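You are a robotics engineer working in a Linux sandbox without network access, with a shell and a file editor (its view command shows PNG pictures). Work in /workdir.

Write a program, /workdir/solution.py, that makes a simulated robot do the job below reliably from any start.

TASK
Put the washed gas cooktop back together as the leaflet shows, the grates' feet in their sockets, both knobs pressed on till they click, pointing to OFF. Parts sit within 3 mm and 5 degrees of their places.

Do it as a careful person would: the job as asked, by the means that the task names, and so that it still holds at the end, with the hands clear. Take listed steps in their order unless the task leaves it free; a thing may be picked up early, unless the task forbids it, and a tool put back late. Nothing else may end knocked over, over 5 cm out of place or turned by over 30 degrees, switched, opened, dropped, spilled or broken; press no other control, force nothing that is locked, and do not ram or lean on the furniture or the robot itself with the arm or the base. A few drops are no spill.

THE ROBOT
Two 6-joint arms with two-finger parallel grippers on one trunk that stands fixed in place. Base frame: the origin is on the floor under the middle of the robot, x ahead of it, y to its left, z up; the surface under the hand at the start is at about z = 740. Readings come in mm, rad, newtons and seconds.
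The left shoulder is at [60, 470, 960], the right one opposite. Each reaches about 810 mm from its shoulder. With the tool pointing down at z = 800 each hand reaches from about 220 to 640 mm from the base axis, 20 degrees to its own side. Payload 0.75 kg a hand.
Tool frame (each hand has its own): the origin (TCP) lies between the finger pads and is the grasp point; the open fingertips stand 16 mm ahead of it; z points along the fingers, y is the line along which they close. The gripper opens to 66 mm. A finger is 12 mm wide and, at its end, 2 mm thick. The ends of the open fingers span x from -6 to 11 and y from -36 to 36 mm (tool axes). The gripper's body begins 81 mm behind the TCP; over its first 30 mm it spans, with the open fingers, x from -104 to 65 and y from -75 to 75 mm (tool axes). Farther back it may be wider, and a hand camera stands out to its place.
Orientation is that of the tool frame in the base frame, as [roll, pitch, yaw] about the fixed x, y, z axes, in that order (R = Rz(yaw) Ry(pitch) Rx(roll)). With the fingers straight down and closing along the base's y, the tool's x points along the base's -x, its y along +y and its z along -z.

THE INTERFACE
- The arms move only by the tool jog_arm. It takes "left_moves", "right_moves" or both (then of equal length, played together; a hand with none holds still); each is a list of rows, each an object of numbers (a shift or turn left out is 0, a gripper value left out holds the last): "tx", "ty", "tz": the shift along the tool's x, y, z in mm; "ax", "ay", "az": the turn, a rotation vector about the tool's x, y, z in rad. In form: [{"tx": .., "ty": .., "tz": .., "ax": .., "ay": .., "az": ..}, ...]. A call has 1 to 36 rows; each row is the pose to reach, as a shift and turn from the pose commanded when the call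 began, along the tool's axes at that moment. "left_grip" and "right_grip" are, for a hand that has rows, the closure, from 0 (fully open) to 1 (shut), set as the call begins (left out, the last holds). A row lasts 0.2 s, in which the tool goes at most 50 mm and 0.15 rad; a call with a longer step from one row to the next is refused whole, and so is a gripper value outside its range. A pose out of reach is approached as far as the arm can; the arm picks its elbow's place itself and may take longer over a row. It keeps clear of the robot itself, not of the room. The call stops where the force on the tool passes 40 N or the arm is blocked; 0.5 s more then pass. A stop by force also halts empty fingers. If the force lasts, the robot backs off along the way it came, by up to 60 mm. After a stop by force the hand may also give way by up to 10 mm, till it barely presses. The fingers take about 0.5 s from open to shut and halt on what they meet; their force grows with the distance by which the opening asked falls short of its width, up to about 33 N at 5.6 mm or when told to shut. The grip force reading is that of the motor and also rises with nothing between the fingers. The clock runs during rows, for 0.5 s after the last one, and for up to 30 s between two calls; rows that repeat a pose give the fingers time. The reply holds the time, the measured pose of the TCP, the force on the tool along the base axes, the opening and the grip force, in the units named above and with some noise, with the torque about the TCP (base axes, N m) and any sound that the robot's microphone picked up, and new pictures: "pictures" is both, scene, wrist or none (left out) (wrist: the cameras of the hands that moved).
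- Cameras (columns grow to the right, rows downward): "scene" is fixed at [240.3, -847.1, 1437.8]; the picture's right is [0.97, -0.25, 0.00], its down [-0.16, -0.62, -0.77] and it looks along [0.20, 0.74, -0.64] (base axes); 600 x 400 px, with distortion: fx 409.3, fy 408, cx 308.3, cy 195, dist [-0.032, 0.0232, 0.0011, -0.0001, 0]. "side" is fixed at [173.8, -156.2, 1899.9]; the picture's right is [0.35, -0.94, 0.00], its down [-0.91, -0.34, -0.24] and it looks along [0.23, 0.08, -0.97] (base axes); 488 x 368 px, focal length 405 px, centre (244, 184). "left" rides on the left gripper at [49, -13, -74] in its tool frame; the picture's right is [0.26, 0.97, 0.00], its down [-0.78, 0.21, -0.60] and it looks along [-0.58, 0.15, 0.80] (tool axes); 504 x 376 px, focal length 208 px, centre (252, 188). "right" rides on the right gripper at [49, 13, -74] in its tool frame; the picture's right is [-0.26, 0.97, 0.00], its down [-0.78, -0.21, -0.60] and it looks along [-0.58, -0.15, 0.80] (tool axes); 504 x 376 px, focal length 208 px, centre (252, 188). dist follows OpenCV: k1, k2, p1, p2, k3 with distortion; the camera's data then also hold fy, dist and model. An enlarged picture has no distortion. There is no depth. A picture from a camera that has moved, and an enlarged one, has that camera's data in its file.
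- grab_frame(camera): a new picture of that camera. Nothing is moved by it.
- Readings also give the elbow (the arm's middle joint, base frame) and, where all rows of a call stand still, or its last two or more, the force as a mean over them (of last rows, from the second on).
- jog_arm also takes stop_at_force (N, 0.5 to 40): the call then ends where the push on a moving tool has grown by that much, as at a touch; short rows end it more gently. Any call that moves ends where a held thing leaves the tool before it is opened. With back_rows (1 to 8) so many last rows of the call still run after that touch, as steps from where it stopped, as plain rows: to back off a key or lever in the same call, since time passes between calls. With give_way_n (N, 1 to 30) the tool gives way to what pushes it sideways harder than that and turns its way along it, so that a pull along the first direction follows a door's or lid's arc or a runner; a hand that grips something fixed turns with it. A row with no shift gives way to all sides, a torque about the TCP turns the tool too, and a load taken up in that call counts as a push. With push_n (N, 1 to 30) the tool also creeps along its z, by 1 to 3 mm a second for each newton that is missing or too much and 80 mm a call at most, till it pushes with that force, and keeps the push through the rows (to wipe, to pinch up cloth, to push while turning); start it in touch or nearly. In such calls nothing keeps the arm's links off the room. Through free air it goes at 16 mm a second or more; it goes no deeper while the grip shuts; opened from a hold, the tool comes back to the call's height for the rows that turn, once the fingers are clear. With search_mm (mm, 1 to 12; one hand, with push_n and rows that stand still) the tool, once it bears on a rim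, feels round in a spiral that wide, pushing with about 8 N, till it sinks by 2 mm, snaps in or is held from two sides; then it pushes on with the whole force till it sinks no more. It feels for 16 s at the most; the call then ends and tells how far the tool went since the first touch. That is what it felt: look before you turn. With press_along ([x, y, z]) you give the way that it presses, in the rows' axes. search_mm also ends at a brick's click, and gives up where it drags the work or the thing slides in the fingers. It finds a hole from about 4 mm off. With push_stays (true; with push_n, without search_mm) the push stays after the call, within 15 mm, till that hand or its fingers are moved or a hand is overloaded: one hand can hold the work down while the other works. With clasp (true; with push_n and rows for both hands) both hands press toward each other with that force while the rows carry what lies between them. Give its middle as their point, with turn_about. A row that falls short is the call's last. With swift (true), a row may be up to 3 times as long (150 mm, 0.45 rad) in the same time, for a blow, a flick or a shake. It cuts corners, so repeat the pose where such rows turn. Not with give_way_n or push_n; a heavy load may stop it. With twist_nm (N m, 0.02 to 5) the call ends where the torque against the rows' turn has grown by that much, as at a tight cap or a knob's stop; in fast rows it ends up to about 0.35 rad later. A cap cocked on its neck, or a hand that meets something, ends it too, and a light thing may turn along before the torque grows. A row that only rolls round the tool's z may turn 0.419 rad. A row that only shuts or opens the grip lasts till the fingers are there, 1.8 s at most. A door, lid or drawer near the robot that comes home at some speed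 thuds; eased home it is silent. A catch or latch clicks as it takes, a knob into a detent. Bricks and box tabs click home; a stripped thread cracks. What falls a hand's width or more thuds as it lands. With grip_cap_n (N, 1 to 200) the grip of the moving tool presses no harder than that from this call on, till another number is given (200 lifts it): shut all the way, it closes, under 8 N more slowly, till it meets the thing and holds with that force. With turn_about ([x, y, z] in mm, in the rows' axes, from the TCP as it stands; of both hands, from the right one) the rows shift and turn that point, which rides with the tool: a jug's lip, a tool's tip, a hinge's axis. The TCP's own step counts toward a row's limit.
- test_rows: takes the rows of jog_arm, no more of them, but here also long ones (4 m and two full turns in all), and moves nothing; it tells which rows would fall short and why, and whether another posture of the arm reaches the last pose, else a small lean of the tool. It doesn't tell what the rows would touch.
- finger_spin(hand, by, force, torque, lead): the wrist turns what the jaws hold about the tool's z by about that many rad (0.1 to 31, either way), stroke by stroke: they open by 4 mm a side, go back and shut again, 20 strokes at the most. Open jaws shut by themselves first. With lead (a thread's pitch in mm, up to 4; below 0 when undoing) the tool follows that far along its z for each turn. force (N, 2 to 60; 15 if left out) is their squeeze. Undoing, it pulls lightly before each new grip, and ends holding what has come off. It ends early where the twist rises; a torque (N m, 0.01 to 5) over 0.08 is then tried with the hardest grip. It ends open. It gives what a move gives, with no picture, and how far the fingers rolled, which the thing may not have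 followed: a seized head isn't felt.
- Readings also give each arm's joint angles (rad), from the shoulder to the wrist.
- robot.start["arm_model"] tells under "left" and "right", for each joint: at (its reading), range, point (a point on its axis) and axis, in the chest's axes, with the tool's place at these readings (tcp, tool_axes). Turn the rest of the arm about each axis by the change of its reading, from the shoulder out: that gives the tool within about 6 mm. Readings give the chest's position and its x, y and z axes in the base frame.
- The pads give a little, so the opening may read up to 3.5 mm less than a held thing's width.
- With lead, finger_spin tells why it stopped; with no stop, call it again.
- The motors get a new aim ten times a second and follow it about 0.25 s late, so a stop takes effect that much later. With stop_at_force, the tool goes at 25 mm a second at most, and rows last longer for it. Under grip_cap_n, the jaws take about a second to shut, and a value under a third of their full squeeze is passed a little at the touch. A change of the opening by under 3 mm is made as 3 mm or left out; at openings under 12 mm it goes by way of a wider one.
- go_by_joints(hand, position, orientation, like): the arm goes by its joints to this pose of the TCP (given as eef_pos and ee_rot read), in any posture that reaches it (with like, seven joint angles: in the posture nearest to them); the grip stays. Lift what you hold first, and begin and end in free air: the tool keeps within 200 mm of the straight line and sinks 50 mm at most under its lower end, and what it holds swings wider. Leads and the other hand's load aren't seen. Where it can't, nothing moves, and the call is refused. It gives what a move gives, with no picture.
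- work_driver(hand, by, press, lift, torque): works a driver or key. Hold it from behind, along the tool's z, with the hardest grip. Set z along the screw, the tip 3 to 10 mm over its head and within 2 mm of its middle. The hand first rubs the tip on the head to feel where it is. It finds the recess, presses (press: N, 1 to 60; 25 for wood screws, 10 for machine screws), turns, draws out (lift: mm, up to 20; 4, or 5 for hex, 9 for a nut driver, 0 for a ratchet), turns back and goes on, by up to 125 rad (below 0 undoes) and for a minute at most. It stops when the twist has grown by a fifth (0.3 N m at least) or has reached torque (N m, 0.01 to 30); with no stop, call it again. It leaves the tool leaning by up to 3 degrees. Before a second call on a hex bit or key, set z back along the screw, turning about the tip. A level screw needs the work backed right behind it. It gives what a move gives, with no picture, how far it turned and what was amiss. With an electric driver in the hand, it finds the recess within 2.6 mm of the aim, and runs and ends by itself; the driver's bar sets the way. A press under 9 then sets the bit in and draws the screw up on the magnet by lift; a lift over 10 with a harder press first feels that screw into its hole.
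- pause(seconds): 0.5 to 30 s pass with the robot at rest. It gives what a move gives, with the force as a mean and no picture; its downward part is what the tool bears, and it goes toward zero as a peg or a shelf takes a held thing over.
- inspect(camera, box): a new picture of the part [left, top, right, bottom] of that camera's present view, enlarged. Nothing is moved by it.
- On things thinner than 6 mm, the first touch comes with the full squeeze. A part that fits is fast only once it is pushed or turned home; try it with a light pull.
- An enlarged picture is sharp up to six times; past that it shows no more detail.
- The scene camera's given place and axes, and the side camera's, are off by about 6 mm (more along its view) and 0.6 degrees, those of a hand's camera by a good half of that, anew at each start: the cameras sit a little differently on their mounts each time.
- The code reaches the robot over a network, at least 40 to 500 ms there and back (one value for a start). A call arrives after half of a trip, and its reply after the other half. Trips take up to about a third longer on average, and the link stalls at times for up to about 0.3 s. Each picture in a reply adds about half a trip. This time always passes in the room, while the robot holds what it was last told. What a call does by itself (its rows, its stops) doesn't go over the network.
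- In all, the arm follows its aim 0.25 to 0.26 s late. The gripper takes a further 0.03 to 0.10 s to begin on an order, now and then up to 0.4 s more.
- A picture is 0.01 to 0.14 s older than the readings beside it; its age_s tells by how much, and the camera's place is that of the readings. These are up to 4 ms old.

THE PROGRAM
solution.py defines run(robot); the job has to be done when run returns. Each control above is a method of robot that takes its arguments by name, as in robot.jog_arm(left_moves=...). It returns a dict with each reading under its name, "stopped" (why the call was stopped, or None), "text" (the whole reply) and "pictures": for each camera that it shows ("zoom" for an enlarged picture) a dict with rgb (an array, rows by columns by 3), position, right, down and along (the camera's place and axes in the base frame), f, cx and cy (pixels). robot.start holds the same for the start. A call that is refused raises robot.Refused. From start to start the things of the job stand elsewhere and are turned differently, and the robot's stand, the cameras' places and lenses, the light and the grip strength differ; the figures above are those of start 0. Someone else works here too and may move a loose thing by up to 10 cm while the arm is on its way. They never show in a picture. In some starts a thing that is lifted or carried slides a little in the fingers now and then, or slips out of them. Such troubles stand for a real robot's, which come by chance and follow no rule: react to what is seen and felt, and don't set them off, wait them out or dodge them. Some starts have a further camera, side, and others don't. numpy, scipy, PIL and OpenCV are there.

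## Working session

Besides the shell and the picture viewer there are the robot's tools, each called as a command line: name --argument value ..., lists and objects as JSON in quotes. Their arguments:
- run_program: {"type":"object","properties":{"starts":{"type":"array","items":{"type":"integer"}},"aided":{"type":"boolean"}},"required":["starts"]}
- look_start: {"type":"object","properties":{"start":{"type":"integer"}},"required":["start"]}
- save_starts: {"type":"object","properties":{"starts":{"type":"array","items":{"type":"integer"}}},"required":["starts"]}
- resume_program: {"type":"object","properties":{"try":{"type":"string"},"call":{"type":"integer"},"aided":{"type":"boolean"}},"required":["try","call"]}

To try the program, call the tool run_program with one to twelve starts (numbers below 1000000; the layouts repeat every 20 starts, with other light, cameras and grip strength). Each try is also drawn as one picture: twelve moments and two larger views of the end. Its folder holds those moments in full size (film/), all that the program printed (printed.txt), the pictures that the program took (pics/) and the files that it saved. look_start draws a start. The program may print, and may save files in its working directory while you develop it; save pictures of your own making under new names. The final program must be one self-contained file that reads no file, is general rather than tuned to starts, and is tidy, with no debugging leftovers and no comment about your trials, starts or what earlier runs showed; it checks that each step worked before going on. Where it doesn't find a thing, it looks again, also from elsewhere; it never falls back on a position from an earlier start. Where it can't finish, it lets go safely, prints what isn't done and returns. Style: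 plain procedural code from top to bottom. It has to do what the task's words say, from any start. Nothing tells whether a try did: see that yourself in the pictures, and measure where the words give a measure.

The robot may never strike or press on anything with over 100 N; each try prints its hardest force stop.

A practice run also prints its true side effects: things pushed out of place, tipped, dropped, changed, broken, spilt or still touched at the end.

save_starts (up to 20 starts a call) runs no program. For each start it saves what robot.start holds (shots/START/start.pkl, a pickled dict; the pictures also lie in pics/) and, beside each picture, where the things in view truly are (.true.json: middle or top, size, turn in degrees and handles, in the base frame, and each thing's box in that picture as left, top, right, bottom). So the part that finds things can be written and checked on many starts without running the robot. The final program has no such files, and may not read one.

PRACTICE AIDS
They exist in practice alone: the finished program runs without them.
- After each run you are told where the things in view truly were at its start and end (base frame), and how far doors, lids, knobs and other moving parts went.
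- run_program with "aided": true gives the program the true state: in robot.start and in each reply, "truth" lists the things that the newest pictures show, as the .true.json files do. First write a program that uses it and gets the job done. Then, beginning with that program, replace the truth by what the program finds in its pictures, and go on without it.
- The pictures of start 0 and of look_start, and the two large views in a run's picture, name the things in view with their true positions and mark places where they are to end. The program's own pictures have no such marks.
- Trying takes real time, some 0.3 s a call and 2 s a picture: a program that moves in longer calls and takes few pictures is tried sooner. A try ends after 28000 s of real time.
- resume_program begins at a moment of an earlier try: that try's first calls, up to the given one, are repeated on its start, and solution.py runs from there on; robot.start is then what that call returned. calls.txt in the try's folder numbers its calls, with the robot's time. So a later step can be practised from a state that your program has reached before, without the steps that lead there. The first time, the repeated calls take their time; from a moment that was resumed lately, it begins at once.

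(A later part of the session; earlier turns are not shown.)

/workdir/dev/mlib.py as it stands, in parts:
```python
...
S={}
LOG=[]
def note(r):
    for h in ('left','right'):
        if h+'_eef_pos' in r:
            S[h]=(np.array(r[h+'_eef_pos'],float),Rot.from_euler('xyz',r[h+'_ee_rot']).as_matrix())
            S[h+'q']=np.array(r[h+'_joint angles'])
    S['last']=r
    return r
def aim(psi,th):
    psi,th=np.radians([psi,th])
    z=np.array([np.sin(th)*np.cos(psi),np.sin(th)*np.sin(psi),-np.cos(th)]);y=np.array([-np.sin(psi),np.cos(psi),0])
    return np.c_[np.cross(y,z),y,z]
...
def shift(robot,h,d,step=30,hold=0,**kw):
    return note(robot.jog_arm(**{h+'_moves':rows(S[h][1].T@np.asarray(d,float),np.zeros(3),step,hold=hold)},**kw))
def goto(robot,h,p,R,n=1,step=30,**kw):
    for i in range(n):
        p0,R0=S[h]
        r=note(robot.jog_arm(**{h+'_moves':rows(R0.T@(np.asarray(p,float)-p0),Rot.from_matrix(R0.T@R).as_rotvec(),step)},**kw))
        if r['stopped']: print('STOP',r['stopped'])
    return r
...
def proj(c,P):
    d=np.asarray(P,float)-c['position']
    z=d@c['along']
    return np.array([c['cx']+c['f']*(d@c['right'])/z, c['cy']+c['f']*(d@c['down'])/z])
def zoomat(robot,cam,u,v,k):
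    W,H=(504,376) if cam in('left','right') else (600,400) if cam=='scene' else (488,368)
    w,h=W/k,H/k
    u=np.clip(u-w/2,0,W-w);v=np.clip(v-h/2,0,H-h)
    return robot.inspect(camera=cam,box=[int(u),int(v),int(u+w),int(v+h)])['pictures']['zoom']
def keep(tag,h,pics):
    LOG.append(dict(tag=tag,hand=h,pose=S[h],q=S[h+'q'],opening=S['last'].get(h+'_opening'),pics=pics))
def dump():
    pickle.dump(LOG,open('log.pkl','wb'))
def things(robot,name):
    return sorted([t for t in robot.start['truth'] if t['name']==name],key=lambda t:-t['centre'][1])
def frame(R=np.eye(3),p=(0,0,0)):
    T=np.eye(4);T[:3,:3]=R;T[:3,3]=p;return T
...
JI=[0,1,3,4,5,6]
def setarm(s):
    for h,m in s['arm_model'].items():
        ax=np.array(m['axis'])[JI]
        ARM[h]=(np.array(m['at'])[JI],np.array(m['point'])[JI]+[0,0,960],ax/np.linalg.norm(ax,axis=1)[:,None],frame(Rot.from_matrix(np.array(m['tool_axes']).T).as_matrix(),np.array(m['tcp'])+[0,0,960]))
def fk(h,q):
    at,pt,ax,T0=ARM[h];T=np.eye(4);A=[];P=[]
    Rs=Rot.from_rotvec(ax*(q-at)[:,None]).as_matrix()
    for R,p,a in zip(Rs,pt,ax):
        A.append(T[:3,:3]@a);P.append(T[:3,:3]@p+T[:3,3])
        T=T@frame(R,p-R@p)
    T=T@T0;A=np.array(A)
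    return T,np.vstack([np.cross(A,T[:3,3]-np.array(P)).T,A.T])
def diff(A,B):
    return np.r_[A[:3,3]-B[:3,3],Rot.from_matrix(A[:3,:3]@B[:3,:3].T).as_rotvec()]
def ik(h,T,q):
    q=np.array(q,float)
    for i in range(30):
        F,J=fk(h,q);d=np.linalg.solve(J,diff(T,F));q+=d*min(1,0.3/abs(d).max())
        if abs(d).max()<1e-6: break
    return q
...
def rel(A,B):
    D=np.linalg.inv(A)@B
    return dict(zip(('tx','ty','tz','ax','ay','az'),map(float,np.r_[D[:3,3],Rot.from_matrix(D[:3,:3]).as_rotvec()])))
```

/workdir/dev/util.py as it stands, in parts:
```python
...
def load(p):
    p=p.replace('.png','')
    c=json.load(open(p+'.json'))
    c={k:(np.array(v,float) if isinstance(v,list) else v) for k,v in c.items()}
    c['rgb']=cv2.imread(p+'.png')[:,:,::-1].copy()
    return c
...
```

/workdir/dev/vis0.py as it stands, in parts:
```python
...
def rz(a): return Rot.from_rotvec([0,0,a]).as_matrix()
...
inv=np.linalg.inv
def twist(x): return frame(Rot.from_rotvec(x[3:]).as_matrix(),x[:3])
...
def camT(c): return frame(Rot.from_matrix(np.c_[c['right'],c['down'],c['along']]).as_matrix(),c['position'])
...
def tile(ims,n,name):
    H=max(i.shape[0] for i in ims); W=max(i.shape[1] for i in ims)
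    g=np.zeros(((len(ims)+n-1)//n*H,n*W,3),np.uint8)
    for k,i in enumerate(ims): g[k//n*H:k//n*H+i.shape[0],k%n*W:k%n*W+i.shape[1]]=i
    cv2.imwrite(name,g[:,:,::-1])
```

```bash
cd /workdir; python3 -c "import matplotlib" ; cat > dev/t4.py <<'E'
import pickle,numpy as np
np.set_printoptions(precision=1,suppress=True,linewidth=200)
D=pickle.load(open('runs/005_start0/D.pkl','rb'))
n=len(D)//4
for d in D[:n]:
    print(d[1],(d[2]-D[0][2])*1e3,'err',(d[4]-d[2])*1e3,d[5])
for b in range(1,4):
  for k in (0,1,13,25,37,38,60,62,64,66):
    d=D[b*n+k];print(d[0],d[1],'err',(d[4]-d[2])*1e3,'ik-read',(d[3]-d[4])*1e3,d[5])
E
python3 dev/t4.py
```

```text
go [0. 0. 0. 0. 0. 0.] err [ 3.7  4.8 17.9 -2.7  4.2 10.2] [-7.6, 4.4, 0.5]
wait [0. 0. 0. 0. 0. 0.] err [ 3.7  6.8 14.9 -2.7  0.2  9.2] [-7.3, 3.8, 0.6]
ramp [3. 3. 3. 3. 3. 3.] err [ 0.7  5.8 11.9 -2.7 -2.8  6.2] [-6.2, 3.7, 0.0]
ramp [6. 6. 6. 6. 6. 6.] err [-2.3  5.8  8.9 -1.7 -1.8  3.2] [-3.3, 1.9, 0.8]
ramp [9. 9. 9. 9. 9. 9.] err [-2.3  6.8  5.9 -4.7 -3.8  0.2] [0.5, -0.5, 1.8]
ramp [12. 12. 12. 12. 12. 12.] err [-1.3  5.8  4.9 -2.7 -4.8 -1.8] [0.4, 0.7, 1.3]
ramp [15. 15. 15. 15. 15. 15.] err [-1.3  3.8  2.9 -1.7 -5.8  1.2] [0.4, -0.2, 1.4]
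ramp [18. 18. 18. 18. 18. 18.] err [-2.3  4.8  6.9 -1.7 -3.8 -0.8] [2.0, -1.9, 1.4]
ramp [21. 21. 21. 21. 21. 21.] err [-2.3  4.8  5.9  0.3 -1.8  0.2] [-1.8, 1.9, 0.4]
ramp [24. 24. 24. 24. 24. 24.] err [-3.3  3.8  4.9 -0.7 -4.8 -0.8] [1.2, -1.4, 2.1]
ramp [27. 27. 27. 27. 27. 27.] err [-1.3  5.8  2.9 -3.7 -5.8  3.2] [0.1, -0.7, 1.5]
ramp [30. 30. 30. 30. 30. 30.] err [-4.3  6.8 -0.1  2.3 -1.8  0.2] [-0.7, -0.2, 1.0]
ramp [33. 33. 33. 33. 33. 33.] err [-3.3  5.8  2.9 -0.7 -4.8  0.2] [0.9, 0.3, 1.9]
ramp [36. 36. 36. 36. 36. 36.] err [-1.3  7.8  0.9 -3.7 -2.8  2.2] [-1.7, 1.2, 1.3]
ramp [33. 33. 33. 33. 33. 33.] err [ 1.7 11.8  3.9 -0.7  7.2  7.2] [-5.0, 3.1, -0.4]
ramp [30. 30. 30. 30. 30. 30.] err [ 2.7 16.8  6.9  0.3  3.2 -1.8] [-0.1, -0.4, 0.2]
ramp [27. 27. 27. 27. 27. 27.] err [ 2.7 19.8  6.9  1.3  4.2 -0.8] [-7.4, 4.8, -0.4]
ramp [24. 24. 24. 24. 24. 24.] err [ 1.7 22.8  5.9  3.3  6.2  0.2] [-6.7, 4.7, -0.7]
ramp [21. 21. 21. 21. 21. 21.] err [ 3.7 25.8  7.9  0.3  2.2  3.2] [-0.5, 0.4, -0.6]
ramp [18. 18. 18. 18. 18. 18.] err [ 2.7 28.8 10.9 -1.7  3.2  5.2] [-1.4, 1.2, -0.4]
ramp [15. 15. 15. 15. 15. 15.] err [ 0.7 29.8  8.9  1.3  6.2  4.2] [-3.7, 3.0, -1.6]
ramp [12. 12. 12. 12. 12. 12.] err [ 3.7 32.8 11.9  4.3  6.2  5.2] [-2.7, 1.5, -1.5]
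ramp [9. 9. 9. 9. 9. 9.] err [ 2.7 35.8  7.9 -2.7  9.2  8.2] [-1.0, -0.5, -1.1]
ramp [6. 6. 6. 6. 6. 6.] err [ 2.7 38.8  1.9  0.3 12.2  6.2] [-2.9, 3.0, -2.0]
ramp [3. 3. 3. 3. 3. 3.] err [ 3.7 41.8  4.9 -0.7  4.2  7.2] [4.1, -3.8, -1.2]
ramp [0. 0. 0. 0. 0. 0.] err [ 3.7 44.8  7.9  0.3  0.2  7.2] [4.0, -3.7, -1.5]
ramp [3. 3. 3. 3. 3. 3.] err [ 0.7 40.8  6.9 -2.7 -5.8  4.2] [4.9, -2.4, -0.8]
ramp [6. 6. 6. 6. 6. 6.] err [-2.3 37.8  3.9 -1.7 -3.8  1.2] [3.1, -2.7, -1.2]
ramp [9. 9. 9. 9. 9. 9.] err [-2.3 34.8  0.9 -1.7 -1.8 -1.8] [0.6, -0.4, -0.8]
ramp [12. 12. 12. 12. 12. 12.] err [-3.3 31.8 -2.1  2.3  2.2 -2.8] [2.9, -0.8, -0.8]
ramp [15. 15. 15. 15. 15. 15.] err [-3.3 28.8 -5.1 -0.7  4.2 -2.8] [3.1, -2.3, 0.5]
ramp [18. 18. 18. 18. 18. 18.] err [-2.3 25.8 -1.1 -3.7  1.2 -1.8] [4.6, -3.6, 0.6]
ramp [21. 21. 21. 21. 21. 21.] err [-3.3 22.8  2.9  0.3 -1.8 -3.8] [4.6, -2.8, 0.0]
ramp [24. 24. 24. 24. 24. 24.] err [-3.3 19.8  0.9 -0.7  1.2 -0.8] [1.6, -0.9, -0.1]
ramp [27. 27. 27. 27. 27. 27.] err [-4.3 16.8 -2.1 -1.7  3.2 -2.8] [-2.9, 1.6, -0.2]
ramp [30. 30. 30. 30. 30. 30.] err [-4.3 13.8 -3.1 -2.7  1.2 -3.8] [3.6, -2.4, 1.7]
ramp [33. 33. 33. 33. 33. 33.] err [-5.3 10.8 -4.1 -0.7  5.2 -4.8] [-1.2, 1.0, 1.6]
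ramp [36. 36. 36. 36. 36. 36.] err [-5.3 10.8 -7.1  1.3  4.2 -7.8] [-0.8, 1.1, 0.8]
wait [36. 36. 36. 36. 36. 36.] err [-5.3 12.8 -6.1  1.3  4.2 -7.8] [1.3, -0.5, 1.3]
rand [  5.2  12.3   5.  -19.5  13.6   6.7] err [ 5.5 36.5 15.   0.8  2.6 10.5] [-3.1, 1.9, -2.2]
back [0. 0. 0. 0. 0. 0.] err [ 3.7 46.8  2.9  0.3 11.2  0.2] [-2.8, 1.6, -2.7]
rand [-8.1  8.7  5.5  4.4  0.4  8.2] err [ 2.8 38.1  0.5 -0.1  1.7 -3. ] [1.9, -2.3, -1.5]
back [0. 0. 0. 0. 0. 0.] err [-3.3 46.8  5.9  2.3  4.2  0.2] [5.5, -4.0, -1.1]
rand [-11.   -2.4  -7.2   9.    0.6  -4.4] err [ 1.7 46.2 13.2 -4.7 -0.4 -0.4] [1.9, -2.4, -2.2]
back [0. 0. 0. 0. 0. 0.] err [-3.3 41.8  5.9  2.3  0.2 -2.8] [3.3, -2.0, -1.5]
rand [-11.7  -3.9   0.1  -4.1  19.4  15.1] err [ 2.4 45.6  5.8  4.4 -3.3 -4.9] [6.2, -5.5, -1.3]
back [0. 0. 0. 0. 0. 0.] err [-3.3 39.8  7.9 -0.7  4.2  4.2] [8.8, -6.1, -0.1]
rand [-40.7 -28.3  -2.6  -6.3   3.2   3.3] err [ 3.4 44.1 12.5  0.6  1.   1.9] [4.8, -3.6, -1.8]
back [0. 0. 0. 0. 0. 0.] err [ 1.7 15.8  7.9 -2.7  5.2  4.2] [-4.9, 3.6, 0.2]
rand [ 31.8 -16.7  -5.7  30.6   9.7   9.9] err [-1.1 32.5 11.6 -2.4  1.5  0.2] [1.6, -0.6, -1.1]
back [0. 0. 0. 0. 0. 0.] err [ 3.7 15.8  5.9  6.3  5.2 -2.8] [-4.4, 2.7, -0.1]
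rand [ -7.7 -24.7   2.5   1.6 -18.4 -10.2] err [ 2.4 40.5  5.4  0.6  2.6 -3.6] [6.4, -5.9, -0.9]
back [0. 0. 0. 0. 0. 0.] err [-3.3 15.8  9.9  0.3  0.2 -2.8] [-3.8, 3.9, -0.6]
rand [ -1.1 -14.2  -1.5   1.4   0.5  -7.6] err [-1.2 30.  11.4 -1.2  6.6  2.8] [-2.6, 2.1, -1.8]
back [0. 0. 0. 0. 0. 0.] err [-0.3 15.8  7.9  0.3 -2.8 -4.8] [1.2, -0.4, 1.4]
rand [  8.9  13.4   4.8 -12.3  11.   -7.5] err [-2.2  4.4  5.1  0.6  0.2  5.7] [0.7, -0.6, 1.0]
back [0. 0. 0. 0. 0. 0.] err [ 3.7 17.8  9.9 -4.7  5.2 -4.8] [0.2, -0.3, 0.8]
rand [ 13.2 -16.1  13.7  -0.3 -18.7  -4.7] err [-2.5 33.9 -3.8 -2.4 11.9  1.9] [6.4, -3.3, -0.1]
back [0. 0. 0. 0. 0. 0.] err [ 3.7 17.8  9.9 -0.7  0.2 -1.8] [-6.2, 4.6, -0.4]
rand [  0.8   4.1 -14.7 -16.6   3.   -7. ] err [ 0.9 13.7 10.7  4.9  4.2 -1.8] [-7.6, 5.6, -0.5]
dither [0. 0. 0. 0. 0. 0.] err [ 3.7 18.8 10.9 -5.7 -1.8  7.2] [-0.5, 0.8, -0.6]
rand [  3.5  11.4 -24.7   3.8  18.4  -4.5] err [ 0.2  7.4 23.7  0.5 -7.2  1.6] [-7.8, 5.1, -1.5]
dither [0. 0. 0. 0. 0. 0.] err [ 1.7 18.8 10.9 -0.7 -2.8  0.2] [1.2, -0.7, -0.5]
rand [-12.2  11.3   3.8  13.4  -5.2 -22.2] err [ 2.9  7.5  7.1 -7.2  5.3  8.4] [-5.3, 3.1, -0.1]
dither [0. 0. 0. 0. 0. 0.] err [-2.3 20.8 12.9 -0.7  0.2  0.2] [1.2, -0.7, 0.6]
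rand [ -1.7  -6.7  11.6   2.9 -24.5 -17.9] err [-0.7 27.5  5.3 -0.6  3.6  1.1] [6.2, -5.0, 0.2]
dither [0. 0. 0. 0. 0. 0.] err [ 1.7 20.8 -3.1  2.3  9.2 -2.8] [-2.0, 0.9, -0.7]
left go err [ 3.1 30.8 -3.7 -0.1  1.9 -0.6] ik-read [-0.2 -0.2 -0.1  0.1 -1.3 -0.4] [4.1, -3.2, -0.2]
left wait err [ 1.1 28.8 -0.7 -0.1  0.9 -0.6] ik-read [ 0.7 -0.1  0.5 -0.1  0.1  0.6] [3.5, -2.6, -1.3]
left ramp err [-2.9  2.8  0.3 -3.1 -2.1 -1.6] ik-read [ 0.2  0.5 -0.6  0.8  0.2  0.8] [-1.0, -0.3, 1.9]
left ramp err [ 0.1 26.8 12.3  1.9  0.9 -2.6] ik-read [-0.   1.  -1.5  1.3  0.9 -1.6] [0.4, 0.2, -3.3]
left ramp err [-1.9  2.8 -1.7 -4.1 -8.1 -1.6] ik-read [-0.2  0.6 -0.7  1.7  3.2 -1.5] [0.3, 1.0, 2.5]
left wait err [ 0.1  2.8  0.3 -3.1 -6.1 -1.6] ik-read [-1.   1.1  0.4  0.9  0.6 -0.5] [-0.8, 0.0, 2.0]
left dither err [ 1.1 10.8  6.3  1.9  0.9 -2.6] ik-read [ 0.2  0.6  0.8 -0.5 -1.9 -1.1] [-2.3, 1.0, 0.1]
left dither err [-5.9 16.8  3.3  3.9 -1.1 -5.6] ik-read [ 1.3 -0.1  0.9 -0.5 -0.4 -0.4] [3.0, -1.4, -0.9]
left dither err [ 1.1 17.8 -0.7 -1.1  1.9  4.4] ik-read [-0.1 -0.3 -0.4 -0.2  1.1 -0.4] [0.1, 0.0, -1.0]
left dither err [ 1.1 16.8  6.3  3.9  1.9 -0.6] ik-read [ 0.8 -0.2  1.5 -1.6  0.2  0.9] [0.4, -0.7, -1.1]
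right go err [ 3.7  7.  13.1 -4.7 11.   4. ] ik-read [-0.4 -0.7  1.8  1.4 -0.8 -0.2] [-8.1, -5.5, -0.2]
right wait err [ 3.7  9.  11.1 -4.7  4.   4. ] ik-read [-0.9  0.8 -2.1  1.7  1.6 -0.9] [-2.8, -2.8, 0.5]
right ramp err [-3.3  6.   1.1 -5.7  1.  -3. ] ik-read [-0.7  0.1 -1.  -0.1  0.9 -0.9] [2.1, 1.7, 2.3]
right ramp err [ 1.7 42.  10.1  0.3  4.  -0. ] ik-read [-0.4  1.  -1.1  2.6  0.4 -1.9] [3.5, 1.4, -1.3]
right ramp err [-5.3  6.   5.1  1.3 -3.  -5. ] ik-read [ 0.7  0.7 -1.7 -0.   0.6  1. ] [1.8, 1.6, 3.1]
right wait err [-3.3  8.   8.1  1.3 -5.  -5. ] ik-read [-0.2 -1.2  0.9 -0.6 -0.1  3.4] [1.1, 0.6, 2.9]
right dither err [-0.3 18.  -0.9  0.3  5.  -0. ] ik-read [-0.4 -0.7  0.6  0.8  0.5 -1.6] [-1.8, -0.9, -0.9]
right dither err [-0.3 18.   8.1  0.3  5.  -2. ] ik-read [-0.6  0.5 -0.7 -0.7  2.4  1.2] [-5.0, -3.9, 1.0]
right dither err [-0.3 19.   8.1  0.3  2.  -0. ] ik-read [-0.4 -1.2  0.2  2.  -1.7 -2.4] [-4.2, -3.1, -0.2]
right dither err [-2.3 19.   4.1 -0.7  2.  -2. ] ik-read [ 1.2  0.2  0.1  0.2  0.9 -0.8] [0.4, 0.5, 0.1]
right go err [ 3.1 32.  -7.5  1.9  8.7 -0.8] ik-read [ 1.2  0.9  0.6 -2.6  1.8  2.6] [5.0, 3.3, -1.8]
right wait err [ 3.1 31.  -1.5  1.9  6.7 -0.8] ik-read [ 0.3 -0.9  0.7 -2.6  0.4  2.7] [3.5, 1.7, -1.0]
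right ramp err [-1.9 -2.   0.5 -3.1  0.7  3.2] ik-read [-0.  -0.9  1.   1.6 -1.3 -1.8] [-0.9, -1.0, 1.4]
right ramp err [ 5.1 32.  10.5 -1.1  5.7  6.2] ik-read [-1.4 -0.1 -1.1  1.1  0.4 -0.5] [0.3, 0.0, -4.0]
right ramp err [-4.9 -2.  -1.5 -1.1 -4.3  0.2] ik-read [ 0.3  0.6 -0.4 -0.8 -0.4  0.7] [1.4, -0.1, 1.8]
right wait err [-2.9 -0.   0.5 -1.1 -4.3  0.2] ik-read [-1.4 -0.8 -0.3  1.1 -0.1 -2.3] [-0.4, -0.5, 1.6]
right dither err [-1.9 10.   5.5 -0.1  5.7  4.2] ik-read [ 0.2  0.4 -2.  -1.  -0.1 -0. ] [-0.2, -1.8, -0.7]
right dither err [ 1.1 17.   5.5 -3.1  1.7  6.2] ik-read [-0.  -0.4 -1.4  0.3  2.  -1.1] [-0.1, 0.3, -1.8]
right dither err [-1.9 10.   8.5 -0.1  3.7  1.2] ik-read [-0.2  1.1 -0.8  1.2 -0.  -2.1] [2.0, 1.3, -0.1]
right dither err [ 3.1 10.  10.5 -0.1  0.7  1.2] ik-read [ 0.3  0.9 -0.6 -0.9 -1.   0.9] [-1.1, 0.4, -0.1]Traceback (most recent call last):
  File "<string>", line 1, in <module>
    import matplotlib
ModuleNotFoundError: No module named 'matplotlib'
```

```bash
cd /workdir; cat > dev/e3.py <<'E'
def run(robot):
    note(robot.start);setarm(robot.start)
    goto(robot,'right',[300,-480,1100],aim(0,0))
    h='left'
    R=aim(-36,25);p=np.array([570,30,880.])
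    r=note(robot.go_by_joints(hand=h,position=list(map(float,p)),orientation=list(map(float,Rot.from_matrix(R).as_euler('xyz')))))
    for k in range(8):
        r=note(robot.pause(seconds=0.5));print('pause',S[h][0]-p,S[h+'q'][JI]*1e3,r[h+'_wrist_force'])
    for k in range(8):
        r=shift(robot,h,[0,0,0],left_grip=1.);print('zero',S[h][0]-p,S[h+'q'][JI]*1e3,r[h+'_wrist_force'])
    C=frame(R,p)
    for z in list(range(870,765,-8))+list(range(774,850,8)):
        N=frame(R,[570,30,z]);r=note(robot.jog_arm(left_moves=[rel(C,N)]*3));C=N
        print(z,S[h][0],S[h+'q'][JI]*1e3,r[h+'_wrist_force'],r['stopped'])
        if r['stopped']: print(r['text']);break
    shift(robot,h,[0,0,60],left_grip=0.)
    goto(robot,h,[300,480,1100],aim(0,0))
E
cat dev/mlib.py dev/e3.py > solution.py
```

```text
(no output)
```

run_program --starts '[0]' --aided true

```text
start 0: the program ran to its end; ended at 46 s after 34 calls; force stops 1, the hardest at 40 N; side effects: none; picture: runs/006_start0/film.png
truly, at the start (base frame, mm): gas cooktop middle [512.0, -2.0, 782.0], turned -89.0 degrees; drip bowl middle [353.0, 293.0, 750.0], turned 105.0 degrees; large burner head middle [318.0, -143.0, 753.0], turned 168.0 degrees; large burner cap middle [293.0, 59.0, 747.0], turned 57.0 degrees; pan grate middle [652.0, 339.0, 768.0], turned 66.0 degrees; drip bowl middle [374.0, -361.0, 750.0], turned -105.0 degrees; small burner head middle [328.0, 161.0, 753.0], turned -77.0 degrees; small burner cap middle [249.0, -58.0, 747.0], turned 134.0 degrees; pan grate middle [615.0, -345.0, 768.0], turned 165.0 degrees; burner knob middle [520.0, 501.0, 753.0], turned 80.0 degrees; burner knob middle [420.0, -483.0, 753.0], turned 20.0 degrees
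truly, at the end (base frame, mm): gas cooktop middle [512.0, -2.0, 782.0], turned -89.0 degrees; drip bowl middle [353.0, 293.0, 750.0], turned 105.0 degrees; large burner head middle [318.0, -143.0, 753.0], turned 168.0 degrees; large burner cap middle [293.0, 59.0, 747.0], turned 57.0 degrees; pan grate middle [652.0, 339.0, 768.0], turned 66.0 degrees; drip bowl middle [374.0, -361.0, 750.0], turned -105.0 degrees; small burner head middle [328.0, 161.0, 753.0], turned -77.0 degrees; small burner cap middle [249.0, -58.0, 747.0], turned 134.0 degrees; pan grate middle [615.0, -345.0, 768.0], turned 165.0 degrees; burner knob middle [520.0, 501.0, 753.0], turned 80.0 degrees; burner knob middle [420.0, -483.0, 753.0], turned 20.0 degrees
.  511.  -44. 1155.  108.] [-6.5, 6.7, -0.1]
zero [ -2.4   1.4 -12.3] [ 724. 1066.  510.  -44. 1155.  108.] [-6.1, 5.4, 0.0]
870 [569.1  30.2 863.7] [ 724. 1068.  522.  -44. 1133.  108.] [3.8, -3.2, 2.1] None
862 [568.2  31.  852.2] [ 724. 1072.  555.  -44. 1103.  108.] [4.2, -5.2, 1.7] None
854 [568.9  30.5 847.7] [ 724. 1072.  567.  -44. 1084.  108.] [2.2, -1.8, 1.9] None
846 [568.8  30.6 839.2] [ 724. 1079.  586.  -44. 1059.  108.] [3.7, -2.2, 1.9] None
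838 [568.7  30.6 831.3] [ 724. 1084.  604.  -44. 1037.  108.] [2.8, -2.3, 2.1] None
830 [569.   30.4 822.8] [ 724. 1093.  611.  -44. 1019.  112.] [4.2, -2.6, 2.7] None
822 [570.2  29.2 821.9] [ 724. 1094.  614.  -45. 1004.  112.] [3.4, -3.1, 12.5] None
814 [571.6  28.2 821.7] [ 724. 1091.  627.  -47.  983.  112.] [2.1, -1.6, 15.8] None
806 [573.3  26.8 821.8] [ 724. 1089.  634.  -49.  963.  112.] [0.6, -1.3, 19.1] None
798 [575.   25.6 821.7] [ 724. 1087.  641.  -49.  944.  112.] [-1.0, 0.3, 22.6] None
790 [575.9  24.7 821.6] [ 724. 1089.  641.  -51.  935.  112.] [-10.6, 8.9, 23.0] None
782 [577.8  22.7 821.6] [ 724. 1091.  641.  -52.  918.  112.] [-9.6, 7.7, 26.2] None
774 [579.2  21.9 821.6] [ 724. 1093.  641.  -52.  908.  112.] [-13.0, 10.4, 29.2] None
766 [582.1  22.1 822.6] [ 721. 1096.  634.  -51.  904.  112.] [5.6, -4.7, -0.2] stopped in row 3 (left hand): the force on the tool passed its limit at 40 N (the readings are from after the stop); the commanded pose is now the measured one
time: 39.8
left_eef_pos: [582.1, 22.1, 822.6]
left_ee_rot: [-3.136, 0.511, 2.513]
left_wrist_force: [5.6, -4.7, -0.2]
left_mean force: [-19.8, 18.05, 30.87]
left_torque: [0.13, 0.05, 0.02]
left_opening: 0.0
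left_grasp_force: 0.1
left_joint angles: [0.721, 1.096, 0.0, 0.634, -0.051, 0.904, 0.112]
left_elbow: [280.9, 276.1, 1044.0]
right_eef_pos: [301.9, -481.8, 1098.9]
right_ee_rot: [3.134, -0.009, 3.14]
right_wrist_force: [-0.6, -1.4, -0.4]
right_mean force: [0.64, -0.4, -0.17]
right_torque: [0.05, -0.06, 0.03]
right_opening: 65.9
right_grasp_force: 0.0
right_joint angles: [-0.054, -0.372, 0.0, 1.817, 0.007, 1.705, -0.052]
right_elbow: [6.9, -466.9, 1261.0]
left joints allow a turn about the tool's z of: [3.142, -2.967]
chest position: [0.1, -0.0, 960.0]
chest axes: [[1.0, -0.0001, 0.0], [0.0001, 1.0, 0.0], [0.0, 0.0, 1.0]]
stops so far: 1, the hardest at 40 N
stopped in row 3 (left hand): the force on the tool passed its limit at 40 N (the readings are from after the stop); the commanded pose is now the measured one
```

```bash
cd /workdir; cat runs/006_start0/printed.txt
```

```text
pause [ -4.2   0.8 -11.5] [ 726. 1061.  517.  -42. 1157.  108.] [-10.3, 9.2, 0.4]
pause [ -4.    0.8 -11.3] [ 726. 1063.  515.  -42. 1157.  108.] [-9.2, 8.3, -0.5]
pause [ -3.8   0.8 -11.2] [ 726. 1063.  515.  -42. 1157.  108.] [-8.1, 7.1, 0.5]
pause [ -3.7   0.7 -11.2] [ 726. 1063.  513.  -42. 1157.  108.] [-7.4, 6.6, -0.2]
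pause [ -3.3   0.7 -11.2] [ 726. 1063.  513.  -44. 1157.  108.] [-6.8, 6.1, 0.9]
pause [ -3.2   0.7 -11.2] [ 726. 1065.  511.  -44. 1157.  108.] [-6.6, 5.1, 0.5]
pause [ -3.1   0.8 -11.2] [ 726. 1065.  511.  -44. 1157.  108.] [-6.0, 4.8, -0.3]
pause [ -3.    0.8 -11.3] [ 726. 1065.  511.  -44. 1157.  108.] [-5.8, 5.0, 0.1]
zero [ -3.2   1.3 -13.1] [ 726. 1065.  515.  -44. 1155.  108.] [-11.7, 9.0, -1.1]
zero [ -3.1   1.3 -12.9] [ 726. 1065.  515.  -44. 1155.  108.] [-9.7, 8.8, -0.4]
zero [ -2.9   1.3 -12.8] [ 726. 1065.  513.  -44. 1155.  108.] [-9.1, 7.8, -0.1]
zero [ -2.8   1.3 -12.7] [ 724. 1066.  513.  -44. 1155.  108.] [-8.5, 7.0, -0.9]
zero [ -2.7   1.2 -12.6] [ 724. 1066.  511.  -44. 1155.  108.] [-8.1, 6.1, -0.2]
zero [ -2.7   1.2 -12.6] [ 724. 1066.  511.  -44. 1155.  108.] [-7.1, 6.3, -0.5]
zero [ -2.5   1.3 -12.3] [ 724. 1066.  511.  -44. 1155.  108.] [-6.5, 6.7, -0.1]
zero [ -2.4   1.4 -12.3] [ 724. 1066.  510.  -44. 1155.  108.] [-6.1, 5.4, 0.0]
870 [569.1  30.2 863.7] [ 724. 1068.  522.  -44. 1133.  108.] [3.8, -3.2, 2.1] None
862 [568.2  31.  852.2] [ 724. 1072.  555.  -44. 1103.  108.] [4.2, -5.2, 1.7] None
854 [568.9  30.5 847.7] [ 724. 1072.  567.  -44. 1084.  108.] [2.2, -1.8, 1.9] None
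846 [568.8  30.6 839.2] [ 724. 1079.  586.  -44. 1059.  108.] [3.7, -2.2, 1.9] None
838 [568.7  30.6 831.3] [ 724. 1084.  604.  -44. 1037.  108.] [2.8, -2.3, 2.1] None
830 [569.   30.4 822.8] [ 724. 1093.  611.  -44. 1019.  112.] [4.2, -2.6, 2.7] None
822 [570.2  29.2 821.9] [ 724. 1094.  614.  -45. 1004.  112.] [3.4, -3.1, 12.5] None
814 [571.6  28.2 821.7] [ 724. 1091.  627.  -47.  983.  112.] [2.1, -1.6, 15.8] None
806 [573.3  26.8 821.8] [ 724. 1089.  634.  -49.  963.  112.] [0.6, -1.3, 19.1] None
798 [575.   25.6 821.7] [ 724. 1087.  641.  -49.  944.  112.] [-1.0, 0.3, 22.6] None
790 [575.9  24.7 821.6] [ 724. 1089.  641.  -51.  935.  112.] [-10.6, 8.9, 23.0] None
782 [577.8  22.7 821.6] [ 724. 1091.  641.  -52.  918.  112.] [-9.6, 7.7, 26.2] None
774 [579.2  21.9 821.6] [ 724. 1093.  641.  -52.  908.  112.] [-13.0, 10.4, 29.2] None
766 [582.1  22.1 822.6] [ 721. 1096.  634.  -51.  904.  112.] [5.6, -4.7, -0.2] stopped in row 3 (left hand): the force on the tool passed its limit at 40 N (the readings are from after the stop); the commanded pose is now the measured one
time: 39.8
left_eef_pos: [582.1, 22.1, 822.6]
left_ee_rot: [-3.136, 0.511, 2.513]
left_wrist_force: [5.6, -4.7, -0.2]
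left_mean force: [-19.8, 18.05, 30.87]
left_torque: [0.13, 0.05, 0.02]
left_opening: 0.0
left_grasp_force: 0.1
left_joint angles: [0.721, 1.096, 0.0, 0.634, -0.051, 0.904, 0.112]
left_elbow: [280.9, 276.1, 1044.0]
right_eef_pos: [301.9, -481.8, 1098.9]
right_ee_rot: [3.134, -0.009, 3.14]
right_wrist_force: [-0.6, -1.4, -0.4]
right_mean force: [0.64, -0.4, -0.17]
right_torque: [0.05, -0.06, 0.03]
right_opening: 65.9
right_grasp_force: 0.0
right_joint angles: [-0.054, -0.372, 0.0, 1.817, 0.007, 1.705, -0.052]
right_elbow: [6.9, -466.9, 1261.0]
left joints allow a turn about the tool's z of: [3.142, -2.967]
chest position: [0.1, -0.0, 960.0]
chest axes: [[1.0, -0.0001, 0.0], [0.0001, 1.0, 0.0], [0.0, 0.0, 1.0]]
stops so far: 1, the hardest at 40 N
stopped in row 3 (left hand): the force on the tool passed its limit at 40 N (the readings are from after the stop); the commanded pose is now the measured one
```

```bash
cd /workdir; cat > dev/t5.py <<'E'
import sys; sys.path.insert(0,'dev')
from vis0 import *
import mlib
from mlib import fk,ik,diff,JI,setarm
from scipy.optimize import least_squares
L=pickle.load(open('runs/003_start0/log.pkl','rb'));Ts=pickle.load(open('dev/T3b.pkl','rb'))
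setarm(pickle.load(open('shots/0/start.pkl','rb')))
for h in('left','right'):
    D=[(l,T) for l,T in zip(L,Ts) if l['hand']==h]
    X=[inv(frame(l['pose'][1],l['pose'][0]))@camT(l['pics'][0]) for l,T in D]
    print(h,'mount',np.mean([x[:3,3] for x in X],0),np.std([x[:3,3] for x in X],0),np.round(np.mean([x[:3,:3].T for x in X],0),4).tolist())
    Q=[ik(h,frame(l['pose'][1],l['pose'][0]),l['q'][JI]) for l,T in D]
    for mode in(0,1):
        def res(x):
            C=frame(rz(np.radians(-89)+x[14]),(500+x[12],-2+x[13],802))
            out=[]
            for q,(l,T),x0 in zip(Q,D,X):
                F,J=fk(h,q)
                dq=x[:6]+mode*x[15:21]*J[2]/500
                out.append(diff(C@inv(T),fk(h,q+dq)[0]@x0@twist(x[6:12]))*[1,1,1,300,300,300])
            return np.r_[np.ravel(out),x[:6]/0.03,x[6:9]/3,x[9:12]/.005,x[12:14]/1,x[14]/.005,x[15:]/.02]
        r=least_squares(res,np.zeros(21),x_scale=np.r_[[.01]*6,1,1,1,.01,.01,.01,1,1,.01,[.01]*6])
        print(np.degrees(r.x[:6]),r.x[6:9],np.degrees(r.x[9:12]),r.x[12:14],np.degrees(r.x[14:]));print(r.fun[:54].reshape(-1,6)*[1,1,1,.19,.19,.19])
E
python3 dev/t5.py
```

```text
left mount [ 48.13 -12.98 -73.26] [0.25 0.37 0.12] [[0.256, 0.9667, -0.0], [-0.7759, 0.2055, -0.5964], [-0.5765, 0.1527, 0.8027]]
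[ 0.59  0.22 -0.07 -2.1   0.33 -1.53] [-0.72  2.37  3.63] [ 0.07 -0.05  0.03] [0.09 0.45] [-0.33  0.    0.    0.    0.    0.    0.  ]
[[-0.28 -0.62  0.57  0.01  0.05  0.  ]
 [-0.07 -0.02 -0.21 -0.01  0.05 -0.  ]
 [ 0.08  0.28 -0.3   0.06  0.02  0.03]
 [-0.15  0.24 -0.23 -0.   -0.06  0.01]
 [ 0.18  0.19  0.22 -0.01 -0.04 -0.03]
 [ 0.29  0.14  0.3   0.04 -0.09 -0.03]
 [ 0.59 -0.1  -0.1   0.03  0.04  0.01]
 [-0.25 -0.08 -0.18 -0.04 -0.03  0.02]
 [-0.48 -0.48  0.05 -0.    0.01  0.03]]
[ 0.58  0.21  0.09 -2.11  0.32 -1.53] [-0.74  2.43  3.44] [ 0.08 -0.05  0.02] [0.11 0.43] [-0.33  0.   -0.04  0.27  0.17  0.04 -0.  ]
[[-0.29 -0.58  0.6  -0.01  0.04 -0.  ]
 [-0.07 -0.01 -0.22 -0.01  0.05 -0.01]
 [ 0.13  0.23 -0.27  0.05  0.01  0.03]
 [-0.1   0.24 -0.17 -0.01 -0.06  0.01]
 [ 0.14  0.2   0.18  0.   -0.02 -0.03]
 [ 0.24  0.17  0.24  0.06 -0.07 -0.02]
 [ 0.57 -0.08 -0.14  0.04  0.05  0.01]
 [-0.23 -0.05 -0.16 -0.04 -0.04  0.02]
 [-0.49 -0.55  0.02 -0.01 -0.    0.02]]
right mount [ 47.85  12.98 -73.96] [0.24 0.34 0.19] [[-0.256, 0.9667, -0.0003], [-0.7759, -0.2056, -0.5964], [-0.5766, -0.1525, 0.8027]]
[-0.23 -0.58  0.76  1.3  -1.19  1.48] [-0.03 -0.4  -3.51] [-0.41 -0.1  -0.02] [0.06 0.54] [-0.3  0.   0.   0.   0.   0.   0. ]
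[[ 0.06 -0.17  0.   -0.06 -0.04 -0.01]
 [ 0.32 -0.06 -0.03 -0.02  0.08  0.  ]
 [ 0.17  0.43 -0.07 -0.   -0.03  0.01]
 [ 0.11  0.16  0.13 -0.06 -0.02 -0.  ]
 [-0.15 -0.09 -0.49  0.03  0.03 -0.01]
 [-0.29 -0.02 -0.3   0.08  0.02  0.02]
 [-0.82 -0.27  0.18  0.09 -0.04 -0.02]
 [ 0.5  -0.47  0.56 -0.04  0.03  0.05]
 [ 0.05 -0.04 -0.19  0.07 -0.08  0.01]]
[-0.23 -0.6   0.5   1.3  -1.17  1.48] [-0.04 -0.42 -3.3 ] [-0.4  -0.1  -0.03] [0.03 0.51] [-0.29 -0.    0.02 -0.46  0.05  0.34  0.  ]
[[ 0.08 -0.11 -0.08 -0.06 -0.04 -0.01]
 [ 0.32 -0.03 -0.   -0.02  0.07  0.  ]
 [ 0.1   0.36 -0.14 -0.01 -0.02  0.01]
 [ 0.03  0.18  0.01 -0.07 -0.01 -0.  ]
 [-0.11 -0.1  -0.36  0.04  0.02 -0.01]
 [-0.24 -0.01 -0.19  0.08  0.03  0.02]
 [-0.81 -0.26  0.29  0.1  -0.04 -0.02]
 [ 0.48 -0.39  0.48 -0.05  0.03  0.05]
 [ 0.12 -0.15 -0.18  0.07 -0.08  0.01]]
```

```bash
cd /workdir; cat > dev/e4.py <<'E'
def joints(robot,h,p,R):
    return note(robot.go_by_joints(hand=h,position=list(map(float,p)),orientation=list(map(float,Rot.from_matrix(R).as_euler('xyz')))))
def run(robot):
    note(robot.start);setarm(robot.start)
    ck=np.array(things(robot,'gas cooktop')[0]['centre'])
    LOG.append(dict(tag='truth',truth=robot.start['truth'],model=robot.start['arm_model']))
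    goto(robot,'right',[300,-480,1100],aim(0,0))
    for h,sg in (('left',1),('right',-1)):
        for k,(x,y,z,psi,th) in enumerate([(400,130,1030,-35,0),(440,120,930,0,5),(440,140,930,-80,5),(520,110,900,-35,25),(470,130,900,-40,-12)]):
            p=np.array([x,sg*y,z]);R=aim(sg*psi,th)
            goto(robot,h,p,R)
            if k==0 and h=='left':
                for cam in('scene','side'):
                    keep(cam,h,[zoomat(robot,cam,*proj(robot.start['pictures'][cam],p+[0,0,70]),3.5)])
            w=note(robot.grab_frame(camera=h))['pictures'][h]
            keep('pose',h,[w]+[zoomat(robot,h,u,v,2.) for u,v in ((126,94),(378,94))])
        for g in (0,0.33,0.66,1):
            shift(robot,h,[0,0,0],hold=3,**{h+'_grip':g})
            w=note(robot.grab_frame(camera=h))['pictures'][h]
            keep('finger',h,[w,zoomat(robot,h,252,170,2.)])
        goto(robot,h,[300,sg*480,1100],aim(0,0),**{h+'_grip':0})
    dump()
E
cat dev/mlib.py dev/e4.py > solution.py
```

```text
(no output)
```

run_program --starts '[0,9,12,15,16]' --aided true

```text
start 0: the program ran to its end; ended at 64 s after 69 calls; force stops 0; side effects: none; picture: runs/007_start0/film.png
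truly, at the start (base frame, mm): gas cooktop middle [512.0, -2.0, 782.0], turned -89.0 degrees; drip bowl middle [353.0, 293.0, 750.0], turned 105.0 degrees; large burner head middle [318.0, -143.0, 753.0], turned 168.0 degrees; large burner cap middle [293.0, 59.0, 747.0], turned 57.0 degrees; pan grate middle [652.0, 339.0, 768.0], turned 66.0 degrees; drip bowl middle [374.0, -361.0, 750.0], turned -105.0 degrees; small burner head middle [328.0, 161.0, 753.0], turned -77.0 degrees; small burner cap middle [249.0, -58.0, 747.0], turned 134.0 degrees; pan grate middle [615.0, -345.0, 768.0], turned 165.0 degrees; burner knob middle [520.0, 501.0, 753.0], turned 80.0 degrees; burner knob middle [420.0, -483.0, 753.0], turned 20.0 degrees
truly, at the end (base frame, mm): gas cooktop middle [512.0, -2.0, 782.0], turned -89.0 degrees; drip bowl middle [353.0, 293.0, 750.0], turned 105.0 degrees; large burner head middle [318.0, -143.0, 753.0], turned 168.0 degrees; large burner cap middle [293.0, 59.0, 747.0], turned 57.0 degrees; pan grate middle [652.0, 339.0, 768.0], turned 66.0 degrees; drip bowl middle [374.0, -361.0, 750.0], turned -105.0 degrees; small burner head middle [328.0, 161.0, 753.0], turned -77.0 degrees; small burner cap middle [249.0, -58.0, 747.0], turned 134.0 degrees; pan grate middle [615.0, -345.0, 768.0], turned 165.0 degrees; burner knob middle [520.0, 501.0, 753.0], turned 80.0 degrees; burner knob middle [420.0, -483.0, 753.0], turned 20.0 degrees

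start 9: the program ran to its end; ended at 73 s after 69 calls; force stops 0; side effects: none; picture: runs/007_start9/film.png
truly, at the start (base frame, mm): gas cooktop middle [569.0, 17.0, 782.0], turned -88.0 degrees; drip bowl middle [391.0, 311.0, 750.0], turned -94.0 degrees; large burner head middle [370.0, -160.0, 753.0], turned 27.0 degrees; large burner cap middle [344.0, 88.0, 747.0], turned -93.0 degrees; pan grate middle [630.0, 419.0, 768.0], turned 123.0 degrees; drip bowl middle [382.0, -306.0, 750.0], turned -103.0 degrees; small burner head middle [436.0, 429.0, 753.0], turned 22.0 degrees; small burner cap middle [374.0, -42.0, 747.0], turned 16.0 degrees; pan grate middle [595.0, -319.0, 768.0], turned -66.0 degrees; burner knob middle [364.0, 490.0, 753.0], turned 88.0 degrees; burner knob middle [354.0, -470.0, 753.0], turned -25.0 degrees
truly, at the end (base frame, mm): gas cooktop middle [569.0, 17.0, 782.0], turned -88.0 degrees; drip bowl middle [391.0, 311.0, 750.0], turned -94.0 degrees; large burner head middle [370.0, -160.0, 753.0], turned 27.0 degrees; large burner cap middle [344.0, 88.0, 747.0], turned -93.0 degrees; pan grate middle [630.0, 419.0, 768.0], turned 123.0 degrees; drip bowl middle [382.0, -306.0, 750.0], turned -103.0 degrees; small burner head middle [436.0, 429.0, 753.0], turned 22.0 degrees; small burner cap middle [374.0, -42.0, 747.0], turned 16.0 degrees; pan grate middle [595.0, -319.0, 768.0], turned -66.0 degrees; burner knob middle [364.0, 490.0, 753.0], turned 88.0 degrees; burner knob middle [354.0, -470.0, 753.0], turned -25.0 degrees

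start 12: the program ran to its end; ended at 56 s after 69 calls; force stops 0; side effects: none; picture: runs/007_start12/film.png
truly, at the start (base frame, mm): gas cooktop middle [514.0, 2.0, 782.0], turned -87.0 degrees; drip bowl middle [348.0, 336.0, 750.0], turned 89.0 degrees; large burner head middle [297.0, -171.0, 753.0], turned -87.0 degrees; large burner cap middle [298.0, 88.0, 747.0], turned -72.0 degrees; pan grate middle [569.0, 425.0, 768.0], turned 112.0 degrees; drip bowl middle [363.0, -357.0, 750.0], turned 176.0 degrees; small burner head middle [282.0, 469.0, 753.0], turned -75.0 degrees; small burner cap middle [295.0, 8.0, 747.0], turned 9.0 degrees; pan grate middle [557.0, -332.0, 768.0], turned -102.0 degrees; burner knob middle [372.0, 455.0, 753.0], turned 8.0 degrees; burner knob middle [393.0, -478.0, 753.0], turned 83.0 degrees
truly, at the end (base frame, mm): gas cooktop middle [514.0, 2.0, 782.0], turned -87.0 degrees; drip bowl middle [348.0, 336.0, 750.0], turned 89.0 degrees; large burner head middle [297.0, -171.0, 753.0], turned -87.0 degrees; large burner cap middle [298.0, 88.0, 747.0], turned -72.0 degrees; pan grate middle [569.0, 425.0, 768.0], turned 112.0 degrees; drip bowl middle [363.0, -357.0, 750.0], turned 176.0 degrees; small burner head middle [282.0, 469.0, 753.0], turned -75.0 degrees; small burner cap middle [295.0, 8.0, 747.0], turned 9.0 degrees; pan grate middle [557.0, -332.0, 768.0], turned -102.0 degrees; burner knob middle [372.0, 455.0, 753.0], turned 8.0 degrees; burner knob middle [393.0, -478.0, 753.0], turned 83.0 degrees

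start 15: the program ran to its end; ended at 59 s after 69 calls; force stops 0; side effects: none; picture: runs/007_start15/film.png
truly, at the start (base frame, mm): gas cooktop middle [524.0, -4.0, 782.0], turned -87.0 degrees; drip bowl middle [379.0, 308.0, 750.0], turned -93.0 degrees; large burner head middle [299.0, -158.0, 753.0], turned -67.0 degrees; large burner cap middle [311.0, 46.0, 747.0], turned -84.0 degrees; pan grate middle [609.0, 379.0, 768.0], turned -18.0 degrees; drip bowl middle [423.0, -323.0, 750.0], turned 99.0 degrees; small burner head middle [303.0, 170.0, 753.0], turned -81.0 degrees; small burner cap middle [317.0, -31.0, 747.0], turned -102.0 degrees; pan grate middle [607.0, -398.0, 768.0], turned -95.0 degrees; burner knob middle [279.0, 436.0, 753.0], turned 19.0 degrees; burner knob middle [398.0, -452.0, 753.0], turned 36.0 degrees
truly, at the end (base frame, mm): gas cooktop middle [524.0, -4.0, 782.0], turned -87.0 degrees; drip bowl middle [379.0, 308.0, 750.0], turned -93.0 degrees; large burner head middle [299.0, -158.0, 753.0], turned -67.0 degrees; large burner cap middle [311.0, 46.0, 747.0], turned -84.0 degrees; pan grate middle [609.0, 379.0, 768.0], turned -18.0 degrees; drip bowl middle [423.0, -323.0, 750.0], turned 99.0 degrees; small burner head middle [303.0, 170.0, 753.0], turned -81.0 degrees; small burner cap middle [317.0, -31.0, 747.0], turned -102.0 degrees; pan grate middle [607.0, -398.0, 768.0], turned -95.0 degrees; burner knob middle [279.0, 436.0, 753.0], turned 19.0 degrees; burner knob middle [398.0, -452.0, 753.0], turned 36.0 degrees

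start 16: the program ran to its end; ended at 54 s after 69 calls; force stops 0; side effects: none; picture: runs/007_start16/film.png
truly, at the start (base frame, mm): gas cooktop middle [523.0, 0.0, 782.0], turned -93.0 degrees; drip bowl middle [361.0, 315.0, 750.0], turned -84.0 degrees; large burner head middle [302.0, -150.0, 753.0], turned -63.0 degrees; large burner cap middle [318.0, 38.0, 747.0], turned -105.0 degrees; pan grate middle [653.0, 378.0, 768.0], turned 28.0 degrees; drip bowl middle [362.0, -311.0, 750.0], turned -117.0 degrees; small burner head middle [285.0, 154.0, 753.0], turned -17.0 degrees; small burner cap middle [290.0, -66.0, 747.0], turned 169.0 degrees; pan grate middle [576.0, -363.0, 768.0], turned 59.0 degrees; burner knob middle [483.0, 320.0, 753.0], turned 56.0 degrees; burner knob middle [409.0, -495.0, 753.0], turned 149.0 degrees
truly, at the end (base frame, mm): gas cooktop middle [523.0, 0.0, 782.0], turned -93.0 degrees; drip bowl middle [361.0, 315.0, 750.0], turned -84.0 degrees; large burner head middle [302.0, -150.0, 753.0], turned -63.0 degrees; large burner cap middle [318.0, 38.0, 747.0], turned -105.0 degrees; pan grate middle [653.0, 378.0, 768.0], turned 28.0 degrees; drip bowl middle [362.0, -311.0, 750.0], turned -117.0 degrees; small burner head middle [285.0, 154.0, 753.0], turned -17.0 degrees; small burner cap middle [290.0, -66.0, 747.0], turned 169.0 degrees; pan grate middle [576.0, -363.0, 768.0], turned 59.0 degrees; burner knob middle [483.0, 320.0, 753.0], turned 56.0 degrees; burner knob middle [409.0, -495.0, 753.0], turned 149.0 degrees
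```

```bash
cd /workdir; cat > dev/t6.py <<'E'
import sys; sys.path.insert(0,'dev')
from vis0 import *
L=pickle.load(open('runs/007_start0/log.pkl','rb'))
F=[l for l in L if l['tag']=='finger']
br=lambda im:(255*(im/255.)**0.55).astype(np.uint8)
tile([br(F[i]['pics'][k]['rgb']) for k in(0,1) for i in(4,6,7)]+[br(l['pics'][0]['rgb']) for l in L if l['tag'] in('scene','side')],3,'view/a.png')
print([l['opening'] for l in F])
for s in(0,9,12,15,16):
    L=pickle.load(open(f'runs/007_start{s}/log.pkl','rb'))
    for h in('left','right'):
        print(s,h,np.mean([(inv(frame(l['pose'][1],l['pose'][0]))@camT(l['pics'][0]))[:3,3] for l in L if l['tag']=='pose' and l['hand']==h],0))
E
python3 dev/t6.py
```

```text
[None, None, None, None, None, None, None, None]
0 left [ 47.92 -13.17 -73.26]
0 right [ 47.79  13.03 -74.09]
9 left [ 48.64 -12.23 -73.47]
9 right [ 48.62  13.52 -73.72]
12 left [ 49.23 -12.78 -73.45]
12 right [ 48.89  12.74 -73.97]
15 left [ 48.76 -12.38 -73.46]
15 right [ 48.68  13.44 -74.14]
16 left [ 49.01 -12.11 -73.35]
16 right [ 49.1   13.25 -74.09]
```

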